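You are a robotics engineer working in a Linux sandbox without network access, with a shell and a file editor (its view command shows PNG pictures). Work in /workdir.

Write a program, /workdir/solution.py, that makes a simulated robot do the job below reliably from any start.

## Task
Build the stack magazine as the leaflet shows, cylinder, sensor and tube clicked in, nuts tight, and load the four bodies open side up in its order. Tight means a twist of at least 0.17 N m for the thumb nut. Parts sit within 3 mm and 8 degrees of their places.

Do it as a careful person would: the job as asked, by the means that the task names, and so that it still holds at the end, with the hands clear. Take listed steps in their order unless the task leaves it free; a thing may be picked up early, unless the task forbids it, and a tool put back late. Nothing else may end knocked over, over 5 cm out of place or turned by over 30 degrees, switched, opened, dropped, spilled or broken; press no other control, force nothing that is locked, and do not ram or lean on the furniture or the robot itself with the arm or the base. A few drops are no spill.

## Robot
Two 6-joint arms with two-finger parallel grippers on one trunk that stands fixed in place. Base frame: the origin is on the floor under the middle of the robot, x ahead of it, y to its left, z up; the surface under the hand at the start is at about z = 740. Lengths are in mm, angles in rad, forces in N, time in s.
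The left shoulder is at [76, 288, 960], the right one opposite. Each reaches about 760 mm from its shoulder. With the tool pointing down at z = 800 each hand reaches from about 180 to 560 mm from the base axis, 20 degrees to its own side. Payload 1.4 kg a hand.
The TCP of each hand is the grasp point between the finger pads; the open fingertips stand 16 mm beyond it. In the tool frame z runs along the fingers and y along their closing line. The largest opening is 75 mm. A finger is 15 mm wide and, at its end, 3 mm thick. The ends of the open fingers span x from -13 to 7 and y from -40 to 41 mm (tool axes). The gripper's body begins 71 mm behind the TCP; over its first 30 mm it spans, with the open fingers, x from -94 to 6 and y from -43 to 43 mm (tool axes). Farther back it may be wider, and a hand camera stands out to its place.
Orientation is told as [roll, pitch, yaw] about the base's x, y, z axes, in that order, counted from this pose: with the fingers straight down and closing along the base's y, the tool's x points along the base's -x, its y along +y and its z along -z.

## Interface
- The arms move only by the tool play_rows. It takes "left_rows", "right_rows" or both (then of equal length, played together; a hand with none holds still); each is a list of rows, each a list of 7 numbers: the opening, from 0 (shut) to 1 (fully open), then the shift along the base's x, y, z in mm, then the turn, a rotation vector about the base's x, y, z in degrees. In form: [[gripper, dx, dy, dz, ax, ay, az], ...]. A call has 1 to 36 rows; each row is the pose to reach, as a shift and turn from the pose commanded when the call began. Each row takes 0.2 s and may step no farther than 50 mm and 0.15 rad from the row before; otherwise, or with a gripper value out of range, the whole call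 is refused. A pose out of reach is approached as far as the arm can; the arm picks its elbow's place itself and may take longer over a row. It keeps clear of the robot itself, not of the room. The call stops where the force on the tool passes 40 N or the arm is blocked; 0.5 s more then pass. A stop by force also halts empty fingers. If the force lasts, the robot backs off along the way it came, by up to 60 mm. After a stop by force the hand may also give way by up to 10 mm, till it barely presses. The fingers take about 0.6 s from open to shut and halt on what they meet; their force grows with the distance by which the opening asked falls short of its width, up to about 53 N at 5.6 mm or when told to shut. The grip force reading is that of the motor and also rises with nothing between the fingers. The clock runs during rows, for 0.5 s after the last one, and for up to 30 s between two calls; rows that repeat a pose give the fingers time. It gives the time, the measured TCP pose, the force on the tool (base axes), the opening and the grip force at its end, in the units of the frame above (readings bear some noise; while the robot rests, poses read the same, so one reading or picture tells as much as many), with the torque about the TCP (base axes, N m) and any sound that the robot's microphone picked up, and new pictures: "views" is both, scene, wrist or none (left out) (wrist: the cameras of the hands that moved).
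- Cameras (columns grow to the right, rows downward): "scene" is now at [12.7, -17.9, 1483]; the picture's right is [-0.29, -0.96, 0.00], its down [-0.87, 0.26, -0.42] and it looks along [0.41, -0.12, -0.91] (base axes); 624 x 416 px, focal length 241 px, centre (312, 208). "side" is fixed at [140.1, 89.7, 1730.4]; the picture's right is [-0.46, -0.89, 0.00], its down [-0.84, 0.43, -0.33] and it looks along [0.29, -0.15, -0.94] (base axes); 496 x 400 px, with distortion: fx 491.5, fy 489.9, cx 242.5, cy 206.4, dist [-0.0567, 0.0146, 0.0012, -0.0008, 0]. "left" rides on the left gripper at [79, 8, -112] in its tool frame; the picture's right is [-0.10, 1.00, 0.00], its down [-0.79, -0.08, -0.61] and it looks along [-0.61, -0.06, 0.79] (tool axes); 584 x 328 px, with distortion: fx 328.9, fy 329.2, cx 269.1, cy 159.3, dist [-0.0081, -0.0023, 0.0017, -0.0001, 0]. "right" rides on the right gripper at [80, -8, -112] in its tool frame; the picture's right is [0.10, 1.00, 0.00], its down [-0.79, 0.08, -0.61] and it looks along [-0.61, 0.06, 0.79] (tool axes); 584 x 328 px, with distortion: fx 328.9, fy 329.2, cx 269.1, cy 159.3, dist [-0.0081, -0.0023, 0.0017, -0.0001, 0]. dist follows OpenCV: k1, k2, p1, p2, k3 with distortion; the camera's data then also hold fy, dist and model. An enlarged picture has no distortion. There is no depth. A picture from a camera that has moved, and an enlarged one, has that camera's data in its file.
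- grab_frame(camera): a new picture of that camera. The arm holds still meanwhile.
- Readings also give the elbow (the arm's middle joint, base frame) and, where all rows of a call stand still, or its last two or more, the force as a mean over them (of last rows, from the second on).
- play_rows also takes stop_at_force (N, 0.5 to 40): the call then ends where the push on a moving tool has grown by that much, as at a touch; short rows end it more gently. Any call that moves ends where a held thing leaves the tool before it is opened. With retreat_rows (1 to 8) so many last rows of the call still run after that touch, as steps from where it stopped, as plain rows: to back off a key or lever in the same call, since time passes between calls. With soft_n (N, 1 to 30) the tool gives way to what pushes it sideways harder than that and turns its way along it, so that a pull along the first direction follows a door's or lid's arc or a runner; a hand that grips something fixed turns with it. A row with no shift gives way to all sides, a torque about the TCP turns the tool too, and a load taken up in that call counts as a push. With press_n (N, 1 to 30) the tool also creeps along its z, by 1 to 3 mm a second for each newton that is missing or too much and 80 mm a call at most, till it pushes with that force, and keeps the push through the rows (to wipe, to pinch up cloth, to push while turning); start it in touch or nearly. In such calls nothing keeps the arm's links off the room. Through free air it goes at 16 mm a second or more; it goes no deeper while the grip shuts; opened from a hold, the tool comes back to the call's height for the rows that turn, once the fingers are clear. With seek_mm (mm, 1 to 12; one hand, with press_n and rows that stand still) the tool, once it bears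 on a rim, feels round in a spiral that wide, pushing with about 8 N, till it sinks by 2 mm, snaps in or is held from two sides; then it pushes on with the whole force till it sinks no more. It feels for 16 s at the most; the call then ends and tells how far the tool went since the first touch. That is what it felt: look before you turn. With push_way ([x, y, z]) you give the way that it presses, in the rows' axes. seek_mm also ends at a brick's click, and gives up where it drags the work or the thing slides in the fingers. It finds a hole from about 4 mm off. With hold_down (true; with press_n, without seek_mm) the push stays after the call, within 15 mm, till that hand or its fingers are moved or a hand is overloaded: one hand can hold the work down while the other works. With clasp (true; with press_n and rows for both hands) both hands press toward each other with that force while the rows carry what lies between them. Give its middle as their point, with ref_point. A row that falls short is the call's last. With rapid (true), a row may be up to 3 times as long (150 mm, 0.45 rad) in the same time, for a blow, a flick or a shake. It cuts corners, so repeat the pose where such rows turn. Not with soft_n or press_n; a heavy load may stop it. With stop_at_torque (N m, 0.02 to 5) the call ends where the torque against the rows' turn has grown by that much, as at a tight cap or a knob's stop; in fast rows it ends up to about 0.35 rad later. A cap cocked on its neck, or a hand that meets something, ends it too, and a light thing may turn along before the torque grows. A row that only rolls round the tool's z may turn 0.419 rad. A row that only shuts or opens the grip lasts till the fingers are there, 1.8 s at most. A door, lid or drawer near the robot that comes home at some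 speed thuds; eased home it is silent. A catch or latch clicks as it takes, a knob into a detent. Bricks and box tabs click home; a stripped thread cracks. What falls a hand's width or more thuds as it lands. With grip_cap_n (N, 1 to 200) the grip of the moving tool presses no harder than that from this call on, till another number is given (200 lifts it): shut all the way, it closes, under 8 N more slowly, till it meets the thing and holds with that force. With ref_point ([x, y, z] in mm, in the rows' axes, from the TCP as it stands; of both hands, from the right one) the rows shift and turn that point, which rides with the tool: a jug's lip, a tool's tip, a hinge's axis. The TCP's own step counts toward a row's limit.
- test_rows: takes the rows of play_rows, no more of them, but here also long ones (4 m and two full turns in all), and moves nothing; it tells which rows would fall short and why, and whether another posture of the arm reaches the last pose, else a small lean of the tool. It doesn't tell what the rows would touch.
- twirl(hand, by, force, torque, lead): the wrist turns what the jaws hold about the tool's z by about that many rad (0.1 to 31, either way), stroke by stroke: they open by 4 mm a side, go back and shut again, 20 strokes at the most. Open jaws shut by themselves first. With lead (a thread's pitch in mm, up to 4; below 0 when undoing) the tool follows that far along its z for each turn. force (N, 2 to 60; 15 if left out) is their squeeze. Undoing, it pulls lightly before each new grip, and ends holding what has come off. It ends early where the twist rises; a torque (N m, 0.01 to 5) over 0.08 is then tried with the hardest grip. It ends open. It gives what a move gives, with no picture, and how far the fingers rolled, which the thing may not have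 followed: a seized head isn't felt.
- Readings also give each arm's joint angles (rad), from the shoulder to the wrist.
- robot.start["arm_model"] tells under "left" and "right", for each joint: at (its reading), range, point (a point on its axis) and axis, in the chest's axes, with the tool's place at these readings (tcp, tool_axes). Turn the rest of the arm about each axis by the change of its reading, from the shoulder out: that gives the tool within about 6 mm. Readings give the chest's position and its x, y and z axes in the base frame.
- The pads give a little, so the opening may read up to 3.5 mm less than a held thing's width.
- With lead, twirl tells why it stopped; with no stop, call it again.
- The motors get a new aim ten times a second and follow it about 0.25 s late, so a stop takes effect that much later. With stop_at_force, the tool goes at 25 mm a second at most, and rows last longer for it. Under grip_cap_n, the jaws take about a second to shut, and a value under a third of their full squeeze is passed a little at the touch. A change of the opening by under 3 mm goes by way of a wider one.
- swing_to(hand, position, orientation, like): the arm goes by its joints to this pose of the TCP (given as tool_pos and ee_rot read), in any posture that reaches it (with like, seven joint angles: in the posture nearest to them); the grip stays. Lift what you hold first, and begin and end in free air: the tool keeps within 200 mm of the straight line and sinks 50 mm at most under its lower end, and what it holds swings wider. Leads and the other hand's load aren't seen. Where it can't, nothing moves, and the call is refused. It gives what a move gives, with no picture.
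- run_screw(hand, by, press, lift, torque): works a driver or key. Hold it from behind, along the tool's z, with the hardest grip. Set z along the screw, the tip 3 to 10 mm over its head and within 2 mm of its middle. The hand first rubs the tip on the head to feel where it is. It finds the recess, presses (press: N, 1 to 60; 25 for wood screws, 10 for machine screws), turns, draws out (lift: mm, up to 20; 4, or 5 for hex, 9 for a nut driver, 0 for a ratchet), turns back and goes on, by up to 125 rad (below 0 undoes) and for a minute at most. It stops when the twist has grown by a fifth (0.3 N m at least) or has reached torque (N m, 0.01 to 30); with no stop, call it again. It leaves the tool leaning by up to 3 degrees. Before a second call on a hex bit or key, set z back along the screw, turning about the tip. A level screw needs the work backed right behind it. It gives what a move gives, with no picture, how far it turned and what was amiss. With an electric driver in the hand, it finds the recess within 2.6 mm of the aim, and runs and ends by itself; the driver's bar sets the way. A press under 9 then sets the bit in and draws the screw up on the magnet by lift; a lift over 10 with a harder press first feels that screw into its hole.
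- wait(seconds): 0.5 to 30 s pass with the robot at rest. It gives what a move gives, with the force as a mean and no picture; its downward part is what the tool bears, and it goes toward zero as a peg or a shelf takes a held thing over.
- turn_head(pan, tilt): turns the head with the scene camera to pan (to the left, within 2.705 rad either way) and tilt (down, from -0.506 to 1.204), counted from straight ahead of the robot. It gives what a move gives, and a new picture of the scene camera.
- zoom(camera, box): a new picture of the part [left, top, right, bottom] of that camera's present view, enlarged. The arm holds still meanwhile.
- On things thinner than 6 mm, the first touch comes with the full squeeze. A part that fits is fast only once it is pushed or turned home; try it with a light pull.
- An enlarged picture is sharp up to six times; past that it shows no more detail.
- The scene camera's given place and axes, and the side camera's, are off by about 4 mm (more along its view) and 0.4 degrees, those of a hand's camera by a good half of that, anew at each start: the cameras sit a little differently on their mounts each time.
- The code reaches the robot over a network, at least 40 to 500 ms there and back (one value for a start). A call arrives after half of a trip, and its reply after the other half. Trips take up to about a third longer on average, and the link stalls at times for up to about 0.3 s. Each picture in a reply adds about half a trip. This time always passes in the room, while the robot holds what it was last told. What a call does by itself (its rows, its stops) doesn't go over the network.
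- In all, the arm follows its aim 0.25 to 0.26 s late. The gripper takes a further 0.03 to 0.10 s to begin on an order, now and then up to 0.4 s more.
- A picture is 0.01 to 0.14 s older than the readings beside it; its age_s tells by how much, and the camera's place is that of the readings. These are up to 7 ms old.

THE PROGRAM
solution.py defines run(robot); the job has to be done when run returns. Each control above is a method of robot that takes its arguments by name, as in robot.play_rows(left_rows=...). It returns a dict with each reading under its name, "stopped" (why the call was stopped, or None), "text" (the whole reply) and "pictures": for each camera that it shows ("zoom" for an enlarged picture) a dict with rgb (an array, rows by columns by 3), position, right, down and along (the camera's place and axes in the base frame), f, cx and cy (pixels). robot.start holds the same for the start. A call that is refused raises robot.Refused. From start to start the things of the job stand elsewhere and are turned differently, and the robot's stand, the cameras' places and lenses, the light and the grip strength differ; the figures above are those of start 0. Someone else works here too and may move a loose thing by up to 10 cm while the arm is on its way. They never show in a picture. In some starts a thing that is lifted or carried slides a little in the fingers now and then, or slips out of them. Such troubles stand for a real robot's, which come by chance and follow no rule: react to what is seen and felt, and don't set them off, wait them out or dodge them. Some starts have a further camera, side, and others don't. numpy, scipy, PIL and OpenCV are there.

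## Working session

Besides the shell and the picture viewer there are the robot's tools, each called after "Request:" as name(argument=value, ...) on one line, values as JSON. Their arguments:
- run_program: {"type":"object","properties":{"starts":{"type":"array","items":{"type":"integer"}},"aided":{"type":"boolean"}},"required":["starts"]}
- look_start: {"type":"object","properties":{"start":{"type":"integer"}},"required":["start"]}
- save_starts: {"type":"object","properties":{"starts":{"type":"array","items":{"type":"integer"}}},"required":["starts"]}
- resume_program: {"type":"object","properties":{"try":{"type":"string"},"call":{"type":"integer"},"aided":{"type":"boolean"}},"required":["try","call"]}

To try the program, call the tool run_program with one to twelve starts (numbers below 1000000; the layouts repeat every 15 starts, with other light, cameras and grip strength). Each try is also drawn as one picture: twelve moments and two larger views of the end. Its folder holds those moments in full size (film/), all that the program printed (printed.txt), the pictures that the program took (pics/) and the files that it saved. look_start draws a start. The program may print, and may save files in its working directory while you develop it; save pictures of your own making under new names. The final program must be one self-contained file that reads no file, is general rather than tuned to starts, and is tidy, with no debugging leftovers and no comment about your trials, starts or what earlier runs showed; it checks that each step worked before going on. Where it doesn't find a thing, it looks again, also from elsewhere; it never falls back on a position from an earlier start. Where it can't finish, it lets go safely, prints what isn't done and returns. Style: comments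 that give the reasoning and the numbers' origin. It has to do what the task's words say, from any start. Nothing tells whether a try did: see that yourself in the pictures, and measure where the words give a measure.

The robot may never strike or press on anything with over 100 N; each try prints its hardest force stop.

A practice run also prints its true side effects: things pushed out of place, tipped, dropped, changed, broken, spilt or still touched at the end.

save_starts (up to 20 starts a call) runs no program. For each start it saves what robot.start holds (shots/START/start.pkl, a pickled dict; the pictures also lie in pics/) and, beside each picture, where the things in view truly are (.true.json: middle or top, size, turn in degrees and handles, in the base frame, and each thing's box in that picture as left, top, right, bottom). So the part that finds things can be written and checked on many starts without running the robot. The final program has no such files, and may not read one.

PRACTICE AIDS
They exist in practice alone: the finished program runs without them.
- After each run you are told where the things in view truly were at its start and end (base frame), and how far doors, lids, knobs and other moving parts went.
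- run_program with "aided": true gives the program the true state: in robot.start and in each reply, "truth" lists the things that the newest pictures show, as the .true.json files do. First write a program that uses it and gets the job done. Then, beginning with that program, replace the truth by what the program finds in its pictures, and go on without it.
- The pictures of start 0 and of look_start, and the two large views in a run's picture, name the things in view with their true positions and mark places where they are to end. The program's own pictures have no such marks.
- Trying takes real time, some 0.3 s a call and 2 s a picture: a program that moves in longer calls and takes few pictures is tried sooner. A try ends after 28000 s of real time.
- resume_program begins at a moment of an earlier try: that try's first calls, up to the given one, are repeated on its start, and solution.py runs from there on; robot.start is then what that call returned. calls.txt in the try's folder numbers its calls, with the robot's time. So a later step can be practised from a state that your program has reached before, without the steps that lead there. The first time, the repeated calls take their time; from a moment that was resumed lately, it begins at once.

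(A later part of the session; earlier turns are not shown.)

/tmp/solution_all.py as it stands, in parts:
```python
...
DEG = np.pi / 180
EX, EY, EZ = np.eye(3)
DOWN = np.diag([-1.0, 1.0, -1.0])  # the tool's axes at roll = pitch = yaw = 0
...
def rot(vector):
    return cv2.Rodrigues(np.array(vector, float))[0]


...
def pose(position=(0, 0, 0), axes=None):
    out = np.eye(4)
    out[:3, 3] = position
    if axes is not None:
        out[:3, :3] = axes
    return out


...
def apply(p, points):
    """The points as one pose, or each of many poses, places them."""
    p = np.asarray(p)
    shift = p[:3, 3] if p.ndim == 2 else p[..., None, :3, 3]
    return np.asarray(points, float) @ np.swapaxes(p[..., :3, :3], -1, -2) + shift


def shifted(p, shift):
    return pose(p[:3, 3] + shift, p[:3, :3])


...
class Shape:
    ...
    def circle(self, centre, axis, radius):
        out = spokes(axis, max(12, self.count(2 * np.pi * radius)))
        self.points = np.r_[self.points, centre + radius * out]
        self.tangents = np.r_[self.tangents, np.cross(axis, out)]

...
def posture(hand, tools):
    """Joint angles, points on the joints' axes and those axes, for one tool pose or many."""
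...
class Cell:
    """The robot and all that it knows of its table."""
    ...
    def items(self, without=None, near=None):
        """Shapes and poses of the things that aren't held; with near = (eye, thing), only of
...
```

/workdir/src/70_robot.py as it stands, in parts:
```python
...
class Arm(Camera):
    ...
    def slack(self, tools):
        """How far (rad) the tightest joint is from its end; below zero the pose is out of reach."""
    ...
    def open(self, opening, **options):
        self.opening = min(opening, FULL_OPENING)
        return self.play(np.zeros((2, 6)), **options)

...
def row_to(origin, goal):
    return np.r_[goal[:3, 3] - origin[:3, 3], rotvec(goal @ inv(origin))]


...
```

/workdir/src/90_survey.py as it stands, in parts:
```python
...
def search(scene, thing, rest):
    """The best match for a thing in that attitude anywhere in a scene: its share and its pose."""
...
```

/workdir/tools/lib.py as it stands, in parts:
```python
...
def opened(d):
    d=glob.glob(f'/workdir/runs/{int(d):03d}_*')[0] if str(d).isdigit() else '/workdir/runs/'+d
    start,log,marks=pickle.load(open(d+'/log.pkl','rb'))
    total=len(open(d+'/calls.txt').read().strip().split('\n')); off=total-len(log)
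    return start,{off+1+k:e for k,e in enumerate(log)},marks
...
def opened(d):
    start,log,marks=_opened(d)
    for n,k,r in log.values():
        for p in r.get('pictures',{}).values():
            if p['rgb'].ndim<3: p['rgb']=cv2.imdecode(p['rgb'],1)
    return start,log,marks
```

```bash
cd /workdir; cat tools/lib.py tools/show.py tools/resume.py tools/simplan.py tools/sv.py tools/build.sh; grep -v 'search scene\|fit scene' runs/030_start39/trace.txt | cut -c1-170 | head -230
```

```text
import glob,os,pickle,sys
import numpy as np
np.set_printoptions(suppress=True,precision=2,linewidth=170)
_src=''.join(open(f).read() for f in sorted(glob.glob('/workdir/src/[0-9]*.py')))
exec(compile(_src,'solution_all','exec'))
open('/tmp/solution_all.py','w').write(_src)
def loadlog(n):
    return pickle.load(open(glob.glob(f'/workdir/runs/{n:03d}_*/log.pkl')[0],'rb'))
def bright(rgb,g=0.6): return ((np.clip(rgb,0,255)/255.)**g*255).astype('u1')[...,::-1].copy()
def draw(view,items,sc=2,g=0.6,crop=False,others=()):
    im=cv2.resize(bright(view.rgb,g),None,fx=sc,fy=sc,interpolation=cv2.INTER_CUBIC); allp=[]
    for k,(sh,pl) in enumerate(items):
        p=Probes(view,sh,pl,[it for j,it in enumerate(items) if j!=k]+list(others))
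        for u,s in zip(p.pixels,p.signed):
            c=(u+0.5)*sc-0.5
            cv2.circle(im,(int(c[0]*16),int(c[1]*16)),14,(0,0,255) if s else (0,200,0),-1,cv2.LINE_AA,4)
        allp.append(p.pixels)
    if crop:
        a=np.concatenate(allp)
        if len(a):
            lo=np.maximum((a.min(0)-15)*sc,0).astype(int); hi=((a.max(0)+15)*sc).astype(int)
            im=im[lo[1]:hi[1],lo[0]:hi[0]]
    return im
def tile(ims,cols,f='/tmp/a.png',w=None):
    if w: ims=[cv2.resize(i,None,fx=min(w[0]/i.shape[1],w[1]/i.shape[0]),fy=min(w[0]/i.shape[1],w[1]/i.shape[0]),interpolation=cv2.INTER_AREA) for i in ims]
    W=max(i.shape[1] for i in ims); H=max(i.shape[0] for i in ims)
    M=np.zeros((H*((len(ims)+cols-1)//cols),W*cols,3),'u1')
    for k,i in enumerate(ims): M[k//cols*H:k//cols*H+i.shape[0],k%cols*W:k%cols*W+i.shape[1]]=i
    cv2.imwrite(f,M)
def truth_pose(t):
    return flat_pose(t['centre'][0],t['centre'][1],t['foot_top_z'][0],t['yaw']*DEG)
def opened(d):
    d=glob.glob(f'/workdir/runs/{int(d):03d}_*')[0] if str(d).isdigit() else '/workdir/runs/'+d
    start,log,marks=pickle.load(open(d+'/log.pkl','rb'))
    total=len(open(d+'/calls.txt').read().strip().split('\n')); off=total-len(log)
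    return start,{off+1+k:e for k,e in enumerate(log)},marks
_opened=opened
def opened(d):
    start,log,marks=_opened(d)
    for n,k,r in log.values():
        for p in r.get('pictures',{}).values():
            if p['rgb'].ndim<3: p['rgb']=cv2.imdecode(p['rgb'],1)
    return start,log,marks
# show.py RUN call... : pictures of these calls (negative = from the end; a-b = range)
exec(open('/workdir/tools/lib.py').read())
start,log,marks=opened(sys.argv[1]); ims=[]; cs=[]
for a in sys.argv[2:]: cs+=list(range(int(a.split('-')[0]),int(a.split('-')[1])+1)) if '-' in a[1:] else [int(a)]
for c in cs:
    c=c if c>0 else max(log)+1+c
    for name,p in log[c][2].get('pictures',{}).items():
        im=bright(p['rgb'],0.7); cv2.putText(im,f'{c} {name}',(5,15),0,0.5,(0,0,255),1); ims.append(im)
tile(ims,min(3,len(ims)))
import sys,glob,pickle,zlib,base64
d='/workdir/runs/'+sys.argv[1]; m=pickle.load(open(d+'/log.pkl','rb'))[2]
if len(sys.argv)<3: print({k:v[0] for k,v in m.items()}); sys.exit()
c=int(sys.argv[2]); open('/workdir/dev/state.py','w').write(f'RESUME=({c},{base64.b64encode(zlib.compress(m[c][1]))!r})\n'); print(d,'call',c,m[c][0])
exec(open('/workdir/tools/lib.py').read())
import json,time,traceback
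NAMES={'magazine base':'base','pusher block':'pusher','tube bridge':'bridge','feed cylinder':'cylinder','light sensor':'sensor','thumb nut':'nut','stack tube':'tube','wide-bore cylinder body':'body'}
FRONT=json.load(open('/workdir/tools/front.json')) if os.path.exists('/workdir/tools/front.json') else {}
class R: pass
def make(s):
    r=R(); r.start=pickle.load(open(f'/workdir/shots/{s}/start.pkl','rb')); cell=Cell(r); th={}
    for f in glob.glob(f'/workdir/shots/{s}/pics/*.true.json'):
        for t in json.load(open(f))['things']: th[(t['name'],tuple(t['centre']))]=t
    cols=['purple','yellow','teal','purple']; cell.seats=seats_for(cols); leaf=None
    for t in th.values():
        if t['name'] in NAMES:
            n=NAMES[t['name']]
            if n=='body': n=cols.pop(0)+' body'
            cell.things.append(Thing(cell.belief,n,truth_pose(t)))
            if n=='base': cell.base=cell.things[-1]
        else: leaf=truth_pose(t)
    front,left=FRONT[str(s)]
    if leaf is None: leaf=flat_pose(front+490,30,740,-np.pi/2)
    sh=Shape(50)
    for k in range(8): sh.box((-215,215),(-100+k*150/8,100),(0,265*(k+1)/8),'white')
    cell.fixtures.append((sh,leaf))
    sh=Shape(500); sh.box((0,1100),(left,800),(0,900),'white'); cell.fixtures.append((sh,pose((0,0,740))))
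    cell.table_front=front; cell.wall=left
    return cell
def picture(cell,tag,lane=None):
    im=np.full((330,480,3),255,'u1'); k=0.42
    P=lambda p:(int(240-p[1]*k),int(330-(p[0]-170)*k))
    for h in HANDS: cv2.circle(im,P(SHOULDERS[h]),int(486*k),(200,200,200),1)
    cv2.line(im,P((cell.table_front,500)),P((cell.table_front,-500)),(0,0,255))
    for sh,pl in cell.items()+cell.fixtures:
        cv2.polylines(im,[np.array([P(q) for q in outline_of(apply(pl,sh.corners))])],True,(0,0,0),1)
    if lane is not None: cv2.polylines(im,[np.array([P(q) for q in lane])],True,(255,0,0),1)
    cv2.putText(im,tag,(5,15),0,0.5,(0,0,0)); return im
def d(m): return f"{m.thing.name[:6]}:{m.arm.name[0]}{tilt_of(m.goal@m.hold@pose(axes=DOWN))/DEG:.0f}({m.cost:.1f})"
def sim(cell,tag,ims):
    out=[]; t0=time.time()
    try:
        mv=plan_drag(cell); lane=lane_of(mv); out.append(f'drag {d(mv)} to {mv.goal[:2,3].round()} {yaw_of(mv.goal)/DEG:.0f} [{time.time()-t0:.0f}s]')
        while in_lane(cell,mv):
            m=plan_aside(cell,mv,mv.goal); m.thing.lay(m.goal,1,1); out.append('aside '+d(m))
        cell.base.lay(mv.goal,1,1); ims.append(picture(cell,tag,lane))
        again=plan_drag(cell); out.append('AGAIN '+d(again) if again else '')
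        for seat in cell.seats:
            for k in range(6):
                m,end=plan_step(cell,seat)
                if end:
                    seat.part=m.thing; m.thing.host,m.thing.seat=cell.base,inv(cell.base.place)@m.goal; out.append(d(m))
                    if 'body' in seat.name: m.thing.seat=pose((-45,0,13))
                    if 'nut' in seat.name: m.thing.seat=shifted(seat.pose,-8*EZ)
                    break
                m.thing.lay(m.goal,1,1); out.append('STOP '+d(m))
            else: out.append('FAIL '+seat.name)
    except Trouble as e: out.append('TROUBLE '+str(e))
    print(tag,' | '.join(out),f'[{time.time()-t0:.0f}s]',flush=True)
if __name__=='__main__':
    ims=[]
    for s in map(int,sys.argv[2:]): sim(make(s),str(s),ims)
    tile(ims,4,sys.argv[1])
exec(open('/workdir/tools/lib.py').read())
def old_mosaic(d):
    start,log,marks=opened(d); whole=[r for n,k,r in log.values() if n=='turn_head'][-1]
    pic=dict(whole['pictures']['scene']); H,W=pic['rgb'].shape[:2]; big=np.zeros((4*H,4*W,3),'u1'); boxes=[]; truth={}
    for n,k,r in log.values():
        if n=='zoom':
            b=np.array(k['box']); boxes.append(b); big[int(4*b[1]):int(4*b[3]),int(4*b[0]):int(4*b[2])]=r['pictures']['zoom']['rgb']
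        for t in r.get('truth') or []: truth[t['name'],tuple(t['centre'])]=t
    lo=np.min(boxes,0)[:2]; hi=np.max(boxes,0)[2:]
    pic.update(rgb=big[int(4*lo[1]):int(4*hi[1]),int(4*lo[0]):int(4*hi[0])],f=4*pic['f'],cx=4*(pic['cx']-lo[0]),cy=4*(pic['cy']-lo[1]))
    return View(pic),list(truth.values())
NAMES={'magazine base':'base','pusher block':'pusher','tube bridge':'bridge','feed cylinder':'cylinder','light sensor':'sensor','thumb nut':'nut','stack tube':'tube','wide-bore cylinder body':'body'}
def rays_of(v,px): return unit(np.concatenate([(px-v.centre)/v.f,np.ones(px.shape[:-1]+(1,))],-1))
def ground_of(v,eye,px,z=740):
    r=rays_of(v,px)@eye[:3,:3].T; return eye[:3,3]+r*((z-eye[2,3])/r[...,2:])
#!/bin/sh
# build.sh [extra files] -> solution.py
cd /workdir; cat src/[0-9]*.py "$@" > solution.py; python3 -m py_compile solution.py
[0 0s] fingers True [-1.   1.9 -0.8] [-0.1 -0.1 -0. ]
[0 0s] fingers True [-1.9  0.9 -5.1] [ 0.1 -0.   0.1]
[12 6s] room 342 502 [781.6 -17.3 740. ] yaw -93.5 tilt 0.0 ['p', 'y', 't', 'p']
[13 42s]     fit left base sup 0.94 len 988 innov [-8.2 -8.5 -9.4] [-3.1  0.7  2.2]
[17 64s]     fit right base sup 0.87 len 830 innov [-8.4 -7.6  2.3] [-1.1  2.7 -0.1]
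[19 76s] -- drag base:l lean 20/20 w16 cost 23.5 from [638.  47.] to [489.   2.] -23 base [638.2  46.9 740. ] yaw -85.3 tilt 0.0 TRUE [633.0, 49.0] z[740.0, 803.0] yaw -8
[19 76s] -- aside bridge:l lean 0/0 w56 cost 3.9 from [436.  21.] to [392. 330.] 180
[23 93s]   took bridge in 4 w 55.6 gf 52.1
[25 99s]     held bridge d1 sup 0.95 [ 0.2  0.1 -0.8] [-0.   0.4 -0.1] w 55.6
[28 106s] -- drag base:l lean 20/20 w16 cost 19.6 from [638.  47.] to [488.   2.] -23 base [637.6  46.7 740. ] yaw -85.3 tilt 0.0 TRUE [633.0, 49.0] z[740.0, 803.0] yaw -
[28 106s] -- aside pusher:l lean 20/20 w33 cost 4.2 from [484. 139.] to [542. 390.] 20
[32 124s]   took pusher in 4 w 31.9 gf 52.1
[35 134s]     held pusher d1 sup 0.98 [-0.5 -0.  -0.3] [ 0.1  1.1 -0. ] w 31.9
[38 140s] -- drag base:l lean 20/20 w16 cost 15.9 from [638.  45.] to [489.   1.] -23 base [638.2  45.  740. ] yaw -85.4 tilt 0.0 TRUE [633.0, 49.0] z[740.0, 803.0] yaw -
[44 164s]   took base in 6 w 15.5 gf 52.9
[49 177s]     fit left base sup 0.16 len 153 innov [-0.9  3.5 -0. ] [0.  0.  0.2]
[49 177s]     fit left base sup 0.19 len 179 innov [1.6 4.6 0. ] [-0.  -0.  -0.9]
[49 177s] !!!!! TROUBLE the base isn't where it was expected < run work bring_base drag sight
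[62 189s] -- drag base:l lean 15/15 w16 cost 20.1 from [584.  23.] to [452.  62.] -73 base [584.1  22.5 740. ] yaw -56.8 tilt 0.0 TRUE [577.0, 26.0] z[740.0, 803.0] yaw -
[65 222s]   took base in 3 w 15.6 gf 51.5
[69 231s] -- drag base:l lean 0/0 w16 cost 17.8 from [504.  45.] to [485.  36.] -39 base [503.9  45.1 740. ] yaw -67.6 tilt 0.0 TRUE [498.0, 49.0] z[740.0, 803.0] yaw -67
[73 245s]   took base in 4 w 15.7 gf 52.7
[77 255s]     fit left base sup 0.18 len 98 innov [ 6.2 -4.8  0.1] [-0. -0. -1.]
[77 255s]     fit left base sup 0.20 len 116 innov [ -3.4 -30.8   0. ] [-0.  -0.  -2.3]
[77 255s] !!!!! TROUBLE the base isn't where it was expected < run work bring_base drag sight
[90 267s] -- drag base:l lean 0/0 w16 cost 21.8 from [485.  23.] to [431.  49.] -82 base [485.   22.6 740. ] yaw -55.0 tilt 0.0 TRUE [479.0, 27.0] z[740.0, 803.0] yaw -54
[90 267s] -- aside teal body:r lean 0/0 w40 cost 4.8 from [ 421. -128.] to [ 567. -420.] -60
[91 293s]     fit right teal body sup 0.80 len 200 innov [-3.8  1.5 -4.1] [-0.1  0.6 -0.1]
[93 298s]   took teal body in 3 w 39.0 gf 51.7
[95 302s]     held teal body d1 sup 0.89 [ 0.2  0.2 -0.8] [-0. -0. -0.] w 39.0
[98 309s] -- drag base:l lean 0/0 w16 cost 18.7 from [484.  24.] to [431.  50.] -82 base [484.5  23.6 740. ] yaw -55.0 tilt 0.0 TRUE [479.0, 27.0] z[740.0, 803.0] yaw -54
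[102 323s]   took base in 4 w 15.6 gf 51.6
[106 332s]     fit left base sup 0.94 len 1065 innov [ 1.5 -4.1  0.3] [-0.1 -0.  -1.6]
[106 332s] -- drag None base [427.1  48.6 740. ] yaw -84.0 tilt 0.0 TRUE [421.0, 50.0] z[740.0, 803.0] yaw -84.0 tilt 0
[106 332s] ===== pusher:l lean 20/20 w33 cost 1.4 from [545. 393.] to [427.  46.] -84
[110 348s]   took pusher in 4 w 31.8 gf 52.6
[112 355s]     held pusher d1 sup 0.94 [ 0.1 -0.1 -0.4] [ 0.1 -0.6  0. ] w 31.8
[114 364s]     lined in 2 [0.4 0.4 2. ] [ 0.1  0.  -0.4]
[116 370s]     at [ 1.3  0.3 -0.5] [ 0.  -0.3 -0.1] F [-2.1, 1.5, 8.3]
[119 376s]   seated [ 1.5 -0.3  0.8] [-0.  -0.1 -0.2] 0.99 TRUE [423.0, 46.0] z[752.0, 774.0] yaw -84.0 tilt 0
[119 376s] ===== cylinder:l lean 20/20 w22 cost 1.9 from [631. 263.] to [433. -17.] -84
[123 390s]   took cylinder in 4 w 21.1 gf 51.9
[125 396s]     held cylinder d1 sup 0.88 [-0.4 -0.1 -0. ] [0.4 0.3 0.8] w 21.1
[128 410s]     lined in 3 [ 0.1 -0.1  1.6] [ 0.1  0.  -0.2]
[130 415s]    ~ snap 
[130 415s]     at [-0.8  0.1 -0.1] [ 0.1 -0.1 -0.2] F [-3.1, 0.8, 7.0]
[132 419s]   seated [-0.9  0.2  0.2] [ 0.3  0.4 -0.2] 0.78 TRUE [429.0, -14.0] z[758.0, 790.0] yaw -84.0 tilt 0
[133 423s]     fit left sensor sup 0.28 len 33 innov [ 0.3 -0.7 -2.2] [ 0.1  0.1 -0. ]
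[133 423s]     fit left sensor sup 0.43 len 51 innov [-0.1 -6.4 -2.6] [ 0.8 -0.  -0. ]
[133 423s]   window [ 0.  -6.2 -2.6] [ 0.8  0.  -0. ]
[133 423s] !!!!! TROUBLE the sensor is out of reach < run work fill new plan_step
[146 434s] -- drag None base [423.4  47.2 740. ] yaw -83.8 tilt 0.0 TRUE [421.0, 50.0] z[740.0, 803.0] yaw -84.0 tilt 0
[147 460s]     fit left sensor sup 0.55 len 56 innov [ 0.5 -0.3 -0.1] [-0. -0.  0.]
[147 460s]   window [ 0.4 -0.3  0. ] [0. 0. 0.]
[147 460s] ===== sensor:l lean 5/5 w16 cost 0.7 from [544. 242.] to [459. 150.] -84
[150 467s]   took sensor in 3 w 15.1 gf 52.5
[152 473s]     held sensor d1 sup 0.75 [-0.6  0.1  0.1] [-0.  -0.9  0.1] w 15.1
[154 483s]     lined in 2 [ 0.2 -0.3 -1. ] [-0.1  0.1 -0. ]
[156 489s]    ~ snap 
[156 489s]     at [ 1.  -0.  -1.4] [-0.4 -0.2 -0. ] F [-0.9, 1.2, 8.4]
[158 494s]   seated [-0.2 -0.1 -0.1] [-0.3 -0.1  0.8] 0.77 TRUE [456.0, 153.0] z[748.0, 790.0] yaw -83.0 tilt 0
[158 494s] ===== bridge:l lean 0/0 w56 cost 0.2 from [393. 328.] to [420.  92.] -84
[163 512s]   took bridge in 5 w 55.8 gf 51.6
[165 517s]     held bridge d1 sup 0.84 [-0.  -0.1  0.2] [-0.1  0.3  0.8] w 55.8
[169 536s]     lined in 4 [-0.6  0.6  0.6] [ 0.1 -0.1  0. ]
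[171 542s]     at [ 0.1  0.4 -1.1] [ 0.2 -0.3  0.2] F [1.0, -1.5, 7.3]
[173 547s]   seated [ 0.1 -0.  -1. ] [0.2 0.2 0.1] 0.93 TRUE [416.0, 95.0] z[778.0, 792.0] yaw -83.0 tilt 0
[173 547s] -- stop nut:r lean 0/0 w22 cost 5.1 from [ 381. -222.] to [ 392. -120.] 0
[176 561s]     fit right nut sup 0.59 len 45 innov [ 1.  -0.7  0.1] [-0.  -0.   0.3]
[177 562s]   took nut in 4 w 20.1 gf 51.6
[179 565s]     held nut d1 sup 0.73 [-0.1  0.1 -0.1] [-0.1  0.  -0. ] w 20.1
[182 571s] ===== nut:l lean 0/0 w22 cost 0.6 from [ 392. -120.] to [478.  98.] 176
[186 585s]   took nut in 4 w 20.6 gf 52.1
[189 594s]     held nut d1 sup 0.55 [-0.6 -0.2 -0.4] [ 0.  -0.3  0. ] w 20.5
[189 594s]     held nut d5 sup 0.23 [4.9 7.6 1.9] [-4.3  9.1 -0.6] w 20.5
[191 604s]     lined in 2 [-0.5  0.   0.7] [0.1 0.2 0.1]
[193 610s]     at [ 0.6 -0.6 -1.3] [0.1 0.1 0.1] F [-3.5, 1.5, 5.5]
[200 638s]     fit left nut sup 0.57 len 43 innov [ 0.1 -0.2  0.8] [ 0. -0.  0.]
[204 653s]     fit left nut sup 0.60 len 46 innov [ 0.1 -0.1 -0.1] [ 0. -0.  0.]
[212 683s]     fit left nut sup 0.54 len 42 innov [ 0.1 -0.2 -0.4] [ 0. -0.  0.]
[217 702s]     fit left nut sup 0.55 len 43 innov [ 0.2 -0.3 -0.6] [0.  0.1 0. ]
[221 718s]     fit left nut sup 0.57 len 44 innov [ 0.1 -0.2  0.5] [0. 0. 0.]
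[225 733s]     fit left nut sup 0.56 len 43 innov [ 0.1 -0.2  0.3] [ 0. -0.  0.]
[245 807s]     nut h 51.84 rows 9 twist 0.01 
[249 822s]     nut h 52.13 rows 23 twist -0.11 stopped in row 17 (left hand):
[250 824s]     nut h 51.81 rows 9 twist 0.46 
[252 828s] ===== nut:r lean 0/0 w22 cost 0.3 from [ 475. -160.] to [363.  87.] -124
[256 840s]   took nut in 4 w 20.0 gf 52.3
[259 852s]     held nut d1 sup 0.70 [-0.2  0.1  0.1] [-0.   0.6 -0. ] w 20.0
[261 861s]     lined in 2 [0.  0.3 0.2] [-0.   0.1 -0. ]
[263 866s]     at [-2.1 -0.3  4.9] [ 0.3 -0.  -0. ] F [-2.8, -2.4, 7.2]
[266 870s]     held nut d1 sup 0.69 [-0.2  0.1  0.1] [-0.   0.6 -0. ] w 20.0
[269 883s]     lined in 3 [ 0.3  0.3 -0.2] [0.1 0.1 0. ]
[271 888s]     at [-1.8  0.3  4.8] [ 0.7 -0.3  0.1] F [-0.8, 0.6, 6.2]
[274 892s]     held nut d1 sup 0.73 [-0.1  0.   0.1] [-0.   0.3 -0. ] w 20.0
[276 901s]     lined in 2 [0.2 0.  0.2] [-0.2  0.1 -0. ]
[278 906s]     at [-1.4 -0.9  6.4] [ 0.4 -0.3  0. ] F [1.2, 1.3, 7.2]
[281 910s]     held nut d1 sup 0.67 [-0.1  0.  -0. ] [-0.  -0.2 -0. ] w 20.0
[284 923s]     lined in 3 [-0.2 -0.1  0.2] [-0.   0.1 -0.1]
[286 929s]     at [ 0.1 -0.7 -1.3] [-0.2 -0.5 -0.1] F [-1.6, -2.2, 6.4]
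[289 936s]     fit right nut sup 0.13 len 10 innov [0.1 0.1 0.5] [-0.  0.  0.]
[363 1180s]     nut h 52.42 rows 23 twist -0.13 stopped in row 12 (left hand):
[364 1183s]     nut h 52.20 rows 9 twist 0.6 
[366 1187s] ===== tube:r lean 10/10 w48 cost 0.9 from [ 596. -152.] to [423.  94.] 176
[372 1209s]   took tube in 6 w 46.3 gf 52.3
[375 1220s]     held tube d1 sup 0.85 [ 0.2  0.1 -0.3] [-0.1 -0.  -0. ] w 46.3
[380 1244s]     lined in 5 [ 0.2 -1.  -1.8] [-0.1  0.  -0.1]
[382 1249s]     at [-0.9 -0.3  9.4] [-0.2  0.9 -0.4] F [4.3, 0.2, 8.4]
[383 1252s]     at [-0.6  0.1  9.8] [ 0.   0.6 -0.2] F [-5.3, -5.1, 1.4]
[385 1254s]     held tube d1 sup 0.84 [-0.   0.   0.1] [-0.   0.1  0. ] w 46.3
[387 1264s]     lined in 2 [ 0.4  0.1 -1.1] [-0.2 -0.   0.1]
[389 1270s]    ~ snap 
[389 1270s]     at [ 0.2 -0.3  0.2] [-0.2  0.3  0.2] F [3.1, 2.7, 6.3]
[391 1274s]   seated [0.4 0.3 0.2] [-0.1 -0.4  0. ] 0.99 TRUE [417.0, 96.0] z[782.0, 866.0] yaw -56.0 tilt 0
[391 1274s] ===== purple body:r lean 20/20 w40 cost 1.0 from [ 443. -354.] to [421.  93.] 76
[394 1285s]   took purple body in 3 w 39.1 gf 52.2
[396 1291s]     held purple body d1 sup 0.96 [-0.   0.2 -0.5] [ 0.1 -0.3 -0.1] w 39.1
[396 1291s]     fit right base sup 0.52 len 76 innov [-0.9  1.7  0.6] [ 0.1  0.1 -0.2]
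[397 1296s]     fit right base sup 0.54 len 72 innov [-0.9  1.1  0.4] [ 0.1  0.1 -0.1]
[398 1300s]     fit right base sup 0.48 len 69 innov [-0.2  0.9  0.2] [ 0.   0.  -0.1]
[398 1300s]     lined in 2 [-0.4  0.  -0.5] [-0.1 -0.   0. ]
[400 1305s]     fit right base sup 0.55 len 80 innov [ 1.8  1.4 -0.4] [ 0.1 -0.1 -0.3]
[400 1305s]     at [-2.6 -0.6  9. ] [0.1 0.6 0.3] F [1.5, 1.2, 11.6]
[403 1308s]     held purple body d1 sup 0.96 [-0.1  0.2 -0.5] [ 0.1 -0.3 -0.1] w 39.1
[404 1314s]     fit right base sup 0.57 len 76 innov [-0.3  1.4  0.4] [ 0.1  0.  -0.1]
[405 1318s]     lined in 2 [-0.6  0.4  0.5] [-0.2 -0.1 -0. ]
[407 1322s]     at [ 0.4 -0.1  0.9] [-0.1 -0.1 -0. ] F [0.5, -0.1, 0.4]
[411 1334s]     fit right purple body sup 0.40 len 151 innov [-0.8  0.5  2.1] [-0.1 -0.2 -0. ]
[411 1334s]     fit right purple body sup 0.58 len 220 innov [ 2.   0.2 -1.7] [-0.1  0.4  0. ]
[411 1334s]     fit right purple body sup 0.57 len 219 innov [  2.   -0.2 -10.2] [-0.1  0.3 -0. ]
[411 1334s]     fit right purple body sup 0.46 len 175 innov [-0.7  0.3  1.3] [-0.1 -0.2 -0. ]
[411 1334s]   body -9.9:0.40 -1.7:0.58 1.8:0.57 25.3:0.46 TRUE [417.0, 96.0] z[752.0, 777.0] yaw 133.0 tilt 0
[411 1334s] ===== yellow body:r lean 35/35 w40 cost 2.6 from [ 681. -165.] to [424.  93.] 35
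[416 1354s]   took yellow body in 5 w 39.2 gf 52.0
[418 1358s]     held yellow body d1 sup 0.97 [0.1 0.1 0. ] [-0.1  0.2 -0. ] w 39.2
[418 1358s]     fit right base sup 0.44 len 24 innov [-1.4  0.3  0.8] [0.1 0.2 0. ]
[419 1363s]     fit right base sup 0.53 len 27 innov [-0.6  0.3  0.4] [ 0.   0.1 -0. ]
[419 1363s]     lined in 1 [-0.3  0.7  2.4] [-0.1  0.2 -0.1]
[421 1368s]     at [ 1.3  0.7 -1. ] [ 0.3  0.1 -0.3] F [-4.4, -4.3, 0.2]
[425 1379s]     fit right yellow body sup 0.69 len 265 innov [ 0.7 -0.6  7.7] [0.1 0.1 0. ]
[425 1379s]     fit right yellow body sup 0.92 len 352 innov [  1.1  -0.8 -12.8] [ 0.1  0.2 -0. ]
[425 1379s]     fit right yellow body sup 0.92 len 352 innov [  1.1  -0.9 -24. ] [ 0.1  0.2 -0. ]
[425 1379s]   body -4.3:0.69 -1.3:0.92 -0.8:0.92 -0.0:0.92 TRUE [416.0, 97.0] z[777.0, 802.0] yaw 112.0 tilt 0
[425 1379s] ===== teal body:r lean 20/20 w40 cost 1.1 from [ 570. -420.] to [423.  94.] 75
[429 1395s]   took teal body in 4 w 38.7 gf 52.1
[431 1401s]     held teal body d1 sup 0.98 [ 0.2  0.2 -0.1] [ 0.2 -0.3 -0.1] w 38.7
[433 1411s]     lined in 2 [-0.1 -0.2  0.6] [-0.1  0.1  0.1]
[435 1415s]     at [-0.3  0.3  1.1] [0.2 0.1 0.1] F [-0.8, -1.3, -1.7]
[440 1427s]     fit right teal body sup 0.89 len 344 innov [1.7 0.4 9.4] [0.1 0.2 0. ]
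[440 1427s]     fit right teal body sup 0.91 len 351 innov [  1.8   0.3 -12.9] [ 0.1  0.2 -0. ]
[440 1427s]     fit right teal body sup 0.77 len 297 innov [  1.9  -0.  -21.4] [-0.2 -0.2 -0. ]
[440 1427s]   body -2.6:0.89 -1.8:0.92 -0.9:0.91 2.6:0.77 TRUE [417.0, 97.0] z[802.0, 827.0] yaw -82.0 tilt 0
[440 1427s] ===== purple body:r lean 20/20 w40 cost 1.1 from [ 517. -222.] to [424.  94.] 35
[444 1442s]   took purple body in 4 w 38.6 gf 51.9
[446 1447s]     held purple body d1 sup 0.95 [ 0.   0.2 -0.4] [ 0.1 -0.3 -0.1] w 38.6
[448 1456s]     lined in 2 [ 0.4 -0.5 -0.4] [ 0.  -0.1 -0.2]
[450 1461s]     at [-1.2  0.7  7.2] [ 0.4  0.3 -0.3] F [0.9, 0.8, 9.3]
[453 1465s]     held purple body d1 sup 0.94 [ 0.   0.2 -0.4] [ 0.1 -0.4 -0.1] w 38.6
[455 1474s]     lined in 2 [-0.4 -0.5 -0.3] [ 0.1 -0.  -0. ]
[457 1479s]     at [-1.3 -0.   7.7] [ 0.4  0.3 -0.1] F [1.6, 1.2, 8.9]
[460 1483s]     held purple body d1 sup 0.95 [ 0.1  0.2 -0.4] [ 0.  -0.5 -0.1] w 38.6
[462 1492s]     lined in 2 [-0.6 -0.7 -0.9] [-0.1 -0.2  0.1]
[464 1497s]     at [-3.   1.3  8.6] [0.5 0.5 0. ] F [2.9, 1.3, 10.5]
[467 1501s]     held purple body d1 sup 0.95 [ 0.1  0.2 -0.4] [ 0.  -0.5 -0.1] w 38.6
[468 1506s]     lined in 1 [-0.2 -0.1  2. ] [-0.  -0.1  0. ]
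[470 1511s]     at [ 1.4 -0.9  0.7] [-0.1 -0.1  0. ] F [-0.5, -0.6, 2.2]
[475 1523s]     fit right purple body sup 0.93 len 341 innov [ 2.3 -0.  10.2] [-0.   0.5  0. ]
[475 1523s]     fit right purple body sup 0.93 len 344 innov [  2.5  -0.  -12.3] [ 0.   0.2 -0. ]
[475 1523s]     fit right purple body sup 0.35 len 120 innov [ 1.5 -2.8 -0.3] [0.6 0.1 0. ]
[475 1523s]   body -1.8:0.93 -1.3:0.93 -0.3:0.93 23.7:0.35 TRUE [417.0, 96.0] z[827.0, 852.0] yaw -99.0 tilt 0
```

```bash
cd /workdir; grep -v 'search scene\|fit scene' runs/030_start30/trace.txt | cut -c1-190 | head -70; export OMP_NUM_THREADS=1; python3 - <<'E'
exec(open('/workdir/tools/lib.py').read())
start,log,marks=opened('030_start30')
for c in (107,108,109):
    n,k,r=log[c]
    print(c,n,{a:(b if 'rows' not in a else (len(b),np.round(b[-1],1))) for a,b in k.items()})
    print(r['text'][:1500])
E
```

```text
[0 0s] fingers True [0.2 0.8 1.8] [-0.1 -0.  -0.1]
[0 0s] fingers True [-0.6 -1.4 -1.1] [0.1 0.1 0.3]
[12 7s] room 238 500 [654.   46.4 740. ] yaw -92.8 tilt 0.0 ['p', 'y', 't', 'p']
[13 32s]     fit left base sup 0.96 len 709 innov [9.1 2.1 1.3] [-0.1 -2.6  0.4]
[17 53s]     fit right base sup 0.93 len 685 innov [-19.    9.6  11.9] [ 3.5  2.7 -1.7]
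[19 64s] -- drag base:l lean 0/0 w16 cost 12.7 from [510.  24.] to [383.  30.] -44 base [510.4  23.8 740. ] yaw -101.3 tilt 0.0 TRUE [515.0, 23.0] z[740.0, 803.0] yaw -102.0 tilt 0
[19 64s] -- aside cylinder:r lean 0/0 w22 cost 3.8 from [331.  17.] to [ 288. -420.] -60
[23 88s]   took cylinder in 4 w 21.2 gf 52.8
[25 95s]     held cylinder d1 sup 0.59 [ 0.3 -0.  -0.3] [-0.  -0.4 -0.2] w 21.1
[28 100s] -- drag base:l lean 0/0 w16 cost 8.8 from [509.  23.] to [382.  29.] -44 base [509.2  22.7 740. ] yaw -101.3 tilt 0.0 TRUE [515.0, 23.0] z[740.0, 803.0] yaw -102.0 tilt 0
[28 100s] -- aside bridge:l lean 0/0 w56 cost 3.6 from [350. 146.] to [338. 330.] -80
[32 117s]   took bridge in 4 w 56.1 gf 52.8
[34 123s]     held bridge d1 sup 0.99 [ 0.5  0.  -0.7] [ 0.  -0.3 -0.4] w 56.1
[37 128s] -- drag base:l lean 0/0 w16 cost 4.9 from [509.  22.] to [382.  29.] -44 base [509.3  22.4 740. ] yaw -101.3 tilt 0.0 TRUE [515.0, 23.0] z[740.0, 803.0] yaw -102.0 tilt 0
[40 143s]   took base in 3 w 15.4 gf 52.6
[45 155s]     fit left base sup 0.97 len 338 innov [-0.5 -5.3  0.8] [-0.1 -0.  -7. ]
[45 155s] -- drag base:l lean 0/0 w16 cost 4.0 from [445.  33.] to [390.  23.] -39 base [445.5  33.1 740. ] yaw -66.6 tilt 0.0 TRUE [451.0, 33.0] z[740.0, 803.0] yaw -67.0 tilt 0
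[49 169s]   took base in 4 w 15.8 gf 52.9
[53 178s]     fit left base sup 0.26 len 139 innov [ 5.5 -8.1  0.3] [ 0.  -0.1 -2.7]
[53 178s]     fit left base sup 0.26 len 140 innov [ 5.8 -7.5  0.2] [ 0.  -0.  -2.8]
[53 178s] !!!!! TROUBLE the base isn't where it was expected < run work bring_base drag sight
[66 188s] -- drag None base [394.8  18.4 740. ] yaw -46.9 tilt 0.0 TRUE [399.0, 20.0] z[740.0, 803.0] yaw -47.0 tilt 0
[66 188s] ===== pusher:l lean 5/5 w33 cost 0.5 from [531. 228.] to [397.  17.] -47
[67 212s]     fit left pusher sup 0.04 len 2 innov [ 2.4 -0.1  0. ] [-0. -0. -0.]
[67 212s]     fit left pusher sup 0.09 len 4 innov [ 13.6 -14.2  -0. ] [-0.  -0.  -0.4]
[67 212s] !!!!! TROUBLE the pusher isn't where it was expected < work fill new take sight
[80 221s] -- drag None base [392.9  21.3 740. ] yaw -46.9 tilt 0.0 TRUE [399.0, 20.0] z[740.0, 803.0] yaw -47.0 tilt 0
[80 221s] ===== pusher:l lean 0/0 w33 cost 0.3 from [483. 184.] to [395.  19.] -47
[85 255s]   took pusher in 5 w 32.0 gf 53.2
[87 260s]     held pusher d1 sup 0.98 [ 0.2 -0.  -0.2] [-0.1 -0.5  0.2] w 32.0
[89 268s]     lined in 2 [-0.2  0.  -0.8] [-0.   0.2 -0.3]
[91 274s]     at [ 1.  -0.3 -0. ] [-0.4 -0.2  0.1] F [0.4, 1.2, 9.2]
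[94 280s]   seated [ 1.5 -0.6  0.3] [-0.3 -0.2  0.1] 0.99 TRUE [401.0, 17.0] z[752.0, 774.0] yaw -47.0 tilt 0
[94 280s] ===== cylinder:r lean 0/0 w22 cost 0.2 from [ 296. -425.] to [437. -28.] -47
[96 287s]     fit right cylinder sup 0.53 len 38 innov [-7.2 -3.9 -0.6] [-0.   0.2  0. ]
[98 291s]   took cylinder in 4 w 21.1 gf 53.0
[100 297s]     held cylinder d1 sup 0.67 [-0.1 -0.1 -0.1] [ 0.1 -0.1 -0.3] w 21.1
[102 305s]     lined in 2 [ 0.2  0.5 -0.8] [-0.2 -0.   0. ]
[104 310s]    ~ snap 
[104 310s]     at [-0.1  0.1  1. ] [-0.2  0.4 -0.1] F [-1.7, -0.7, 6.9]
[106 313s]   seated [-0.2 -0.2 -0.1] [-0.4  0.1  0.3] 0.60 TRUE [442.0, -27.0] z[758.0, 790.0] yaw -47.0 tilt 0
[108 321s] !!!!! TROUBLE the left arm was held up (short of its goal) < find_window look_from travel follow play_poses
[121 329s] -- drag None base [390.7  17.9 740. ] yaw -47.3 tilt 0.0 TRUE [399.0, 20.0] z[740.0, 803.0] yaw -47.0 tilt 0
[122 349s] !!!!! TROUBLE the left arm was held up (short of its goal) < find_window look_from travel follow play_poses
[135 357s] -- drag None base [391.1  21.6 740. ] yaw -47.3 tilt 0.0 TRUE [399.0, 20.0] z[740.0, 803.0] yaw -47.0 tilt 0
[136 378s] !!!!! TROUBLE the left arm was held up (short of its goal) < find_window look_from travel follow play_poses
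[149 386s] -- drag None base [392.   18.9 740. ] yaw -47.3 tilt 0.0 TRUE [399.0, 20.0] z[740.0, 803.0] yaw -47.0 tilt 0
[150 407s] !!!!! TROUBLE the left arm was held up (short of its goal) < find_window look_from travel follow play_poses
[163 414s] -- drag None base [391.6  17.3 740. ] yaw -47.3 tilt 0.0 TRUE [399.0, 20.0] z[740.0, 803.0] yaw -47.0 tilt 0
[164 438s] !!!!! TROUBLE the left arm was held up (short of its goal) < find_window look_from travel follow play_poses
[177 446s] -- drag None base [391.4  21.2 740. ] yaw -47.3 tilt 0.0 TRUE [399.0, 20.0] z[740.0, 803.0] yaw -47.0 tilt 0
[178 466s] !!!!! TROUBLE the left arm was held up (short of its goal) < find_window look_from travel follow play_poses
107 play_rows {'right_rows': (20, array([   0.4, -264.6, -368.5,  157.9,   -5.7,    1.9,   11.9]))}
t: 318.4
left_tool_pos: [233.1, 312.7, 977.2]
left_ee_rot: [-0.046, -0.022, 0.028]
left_wrist_force: [0.1, -0.1, -0.1]
left_moment: [-0.03, 0.04, 0.03]
left_gripper_width: 40.7
left_gripper_force: 0.0
left_joint angles: [-0.099, -0.227, 0.0, 2.033, 1.316, 1.524, -0.073]
left_elbow: [22.0, 295.8, 1216.5]
right_tool_pos: [205.9, -412.9, 981.1]
right_ee_rot: [-0.012, -0.077, -0.641]
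right_wrist_force: [2.4, -0.6, 0.8]
right_moment: [0.01, -0.06, -0.04]
right_gripper_width: 30.3
right_gripper_force: 0.1
right_joint angles: [-0.648, -0.237, 0.0, 2.018, 1.285, 1.581, -0.005]
right_elbow: [28.5, -272.0, 1215.5]
right joints allow a turn about the tool's z of: [2.269, -2.269]
chest position: [-0.1, -0.0, 959.9]
chest axes: [[1.0, 0.0, 0.0], [0.0, 1.0, 0.0], [0.0, 0.0, 1.0]]
head pan, tilt: [-0.201, 0.901]
108 play_rows {'left_rows': (18, array([   0.5,  -18.8, -153.2, -143. ,   15.4,   -7.1,    1.8])), 'views': 'wrist'}
t: 321.1
left_tool_pos: [176.8, 110.3, 874.7]
left_ee_rot: [-0.204, 0.237, 0.029]
left_wrist_force: [0.0, -0.4, 0.7]
left_moment: [0.0, 0.0, -0.04]
left_gripper_width: 40.7
left_gripper_force: 0.1
left_joint angles: [0.661, 0.058, 0.0, 2.281, 0.853, 1.262, 0.709]
left_elbow: [88.0, 279.8, 1222.7]
left hand out of reach, approached as far as the arm can: row 10 (row 10: the arm would meet the robot's body; short by 24.0 mm and 0.035 rad)
right_tool_pos: [205.8, -413.1, 981.1]
right_ee_rot: [-0.012, -0.077, -0.642]
right_wrist_force: [1.9, -0.1, 0.5]
right_moment: [-0.01, -0.03, -0.02]
right_gripper_width: 30.3
right_gripper_force: 0.1
right_joint angles: [-0.648, -0.239, 0.0, 2.019, 1.285, 1.581, -0.005]
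right_elbow: [28.5, -272.0, 1215.5]
left joints allow a turn about the tool's z of: [1.92, 0.0]
chest position: [-0.1, -0.0, 959.9]
chest axes: [[1.0, 0.0, 0.0], [0.0, 1.0, 0.0], [0.0, 0.0, 1.0]]
head pan, tilt: [-0.201, 0.901]
109 play_rows {'left_rows': (2, array([0.7, 0. , 0. , 0. , 0. , 0. , 0. ]))}
t: 322.4
left_tool_pos: [176.5, 110.0, 874.5]
left_ee_rot: [-0.202, 0.242, 0.035]
left_wrist_force: [0.9, -0.6, 0.0]
left_mean force: [-0.21, -0.15, -0.21]
left_moment: [-0.01, -0.01, 0.02]
left_gripper_width: 49.8
left_gripper_force: 0.1
left_joint angles: [0.661, 0.063, 0.0, 2.278, 0.855, 1.262, 0.712]
left_elbow: [89.4, 276.0, 1222.1]
right_tool_pos: [205.8, -413.0, 981.1]
right_ee_rot: [-0.012, -0.077, -0.642]
right_wrist_force: [0.6, -0.7, 1.6]
right_mean force: [1.62, -0.5, 0.55]
right_moment: [0.03, -0.03, 0.0]
right_gripper_width: 30.3
right_gripper_force: 0.1
right_joint angles: [-0.648, -0.239, 0.0, 2.019, 1.285, 1.581, -0.005]
right_elbow: [28.5, -272.0, 1215.5]
left joints allow a turn about the tool's z of: [2.094, 0.0]
chest position: [-0.1, -0.0, 959.9]
chest axes: [[1.0, 0.0, 0.0], [0.0, 1.0, 0.0], [0.0, 0.0, 1.0]]
head pan, tilt: [-0.201, 0.901]
```

```bash
cd /workdir
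cat > dev/e_trunk.py <<'E'
import pickle
def run(robot):
    cell=Cell(robot); rng=np.random.default_rng(0); out=[]
    arm=cell.arms[0]
    while len(out)<260:
        y=rng.uniform(-150,330); z=rng.uniform(760,1000)
        axes=Rotation.from_euler("ZYX",[rng.uniform(-180,180),rng.uniform(-40,40),rng.uniform(-30,30)],degrees=True).as_matrix()@DOWN
        if rng.random()<0.3: axes=rot(rng.uniform(-3,3)*EZ)@DOWN
        line=[pose((x,y,z),axes) for x in range(380,90,-10)]
        s=arm.slack(line)
        if s[:14].min()<0.05: continue
        n=np.argmax(np.r_[s,-1]<0.02); line=line[:n]
        rows=[[1.0,*map(float,row_to(arm.reading,p)[:3]),*map(float,row_to(arm.reading,p)[3:]/DEG)] for p in line]
        try: r=robot.test_rows(left_rows=rows)
        except robot.Refused as e: r={'text':'REFUSED '+str(e)}
        out.append((line,r['text']))
    pickle.dump(out,open('trunk.pkl','wb'))
    print(out[0][1][:600])
E
tools/build.sh dev/e_trunk.py
```

```text
(no output)
```

Request:
run_program(starts=[0], aided=true)

```text
start 0: the program ran to its end; ended at 25 s after 260 calls; force stops 0; side effects: none; picture: runs/031_start0/film.png
truly, at the start (base frame, mm): magazine base middle [515.0, 23.0, 771.0], turned -102.0 degrees; pusher block middle [536.0, 229.0, 751.0], turned -124.0 degrees; tube bridge middle [356.0, 146.0, 747.0], turned 164.0 degrees; wide-bore cylinder body middle [357.0, -107.0, 752.0], turned -95.0 degrees; wide-bore cylinder body middle [270.0, -98.0, 752.0], turned 69.0 degrees; wide-bore cylinder body middle [352.0, -302.0, 752.0], turned -130.0 degrees; wide-bore cylinder body middle [330.0, -193.0, 752.0], turned 10.0 degrees; feed cylinder middle [336.0, 17.0, 756.0], turned 29.0 degrees; light sensor middle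 [256.0, 142.0, 761.0], turned -49.0 degrees; thumb nut middle [527.0, -346.0, 746.0], turned -159.0 degrees; thumb nut middle [491.0, -295.0, 746.0], turned 17.0 degrees; stack tube middle [521.0, -224.0, 782.0], turned 147.0 degrees; magazine leaflet middle [748.0, 38.0, 873.0], turned -94.0 degrees
truly, at the end (base frame, mm): magazine base middle [515.0, 23.0, 771.0], turned -102.0 degrees; pusher block middle [536.0, 229.0, 751.0], turned -124.0 degrees; tube bridge middle [356.0, 146.0, 747.0], turned 164.0 degrees; wide-bore cylinder body middle [357.0, -107.0, 752.0], turned -95.0 degrees; wide-bore cylinder body middle [270.0, -98.0, 752.0], turned 69.0 degrees; wide-bore cylinder body middle [352.0, -302.0, 752.0], turned -130.0 degrees; wide-bore cylinder body middle [330.0, -193.0, 752.0], turned 10.0 degrees; feed cylinder middle [336.0, 17.0, 756.0], turned 29.0 degrees; light sensor middle [256.0, 142.0, 761.0], turned -49.0 degrees; thumb nut middle [527.0, -346.0, 746.0], turned -159.0 degrees; thumb nut middle [491.0, -295.0, 746.0], turned 17.0 degrees; stack tube middle [521.0, -224.0, 782.0], turned 147.0 degrees; magazine leaflet middle [748.0, 38.0, 873.0], turned -94.0 degrees
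left hand would fall short: row 19, 20, 21, 22, 23, 24, 25, 26, 27, 28, 29 (row 19: the arm would meet the robot's body; short by 9.0 mm and 0.0 rad; no clear posture reaches the last pose from here)
```

```bash
cd /workdir; export OMP_NUM_THREADS=1; python3 - <<'E'
exec(open('/workdir/tools/lib.py').read())
import re
out=pickle.load(open('runs/031_start0/trunk.pkl','rb'))
B=[];F=[]
for line,t in out:
    m=re.search(r"row (\d+): ([^;]*); short by ([\d.]+) mm and ([\d.]+)",t)
    if not m: F.append(line[-1]); continue
    k=int(m[1])-1
    if 'body' in m[2] and k>0: B.append(shifted(line[k],min(float(m[3]),10)*EX))
    else: print(k,m[2],m[3],line[k][:3,3])
print(len(B),len(F))
B=np.array(B);F=np.array(F)
pickle.dump((B,F),open('/tmp/bf.pkl','wb'))
ang,pts,ax=posture('left',B)
im=np.full((700,1500,3),255,'u1')
for b,p in zip(B,pts):
    for j,(q,c) in enumerate(((b[:3,3],(0,0,255)),(apply(b,(-44,0,-100)),(0,160,0)),(p[4],(255,0,0)))):
        cv2.circle(im,(int(500*j+330-q[1]*0.9),int(330-q[0])),2,c,-1)
        cv2.circle(im,(int(500*j+330-q[1]*0.9),int(700-(q[2]-740)*0.7)),2,c,-1)
cv2.imwrite('/tmp/a.png',im)
E
```

```text
0 joint 4 at its end (1 is at the shoulder) 52.0 [380.    84.65 997.29]
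0 joint 4 at its end (1 is at the shoulder) 55.0 [380.    91.68 910.4 ]
0 joint 4 at its end (1 is at the shoulder) 115.0 [380.   284.94 928.71]
0 joint 4 at its end (1 is at the shoulder) 62.0 [380.    26.9  900.85]
197 59
```

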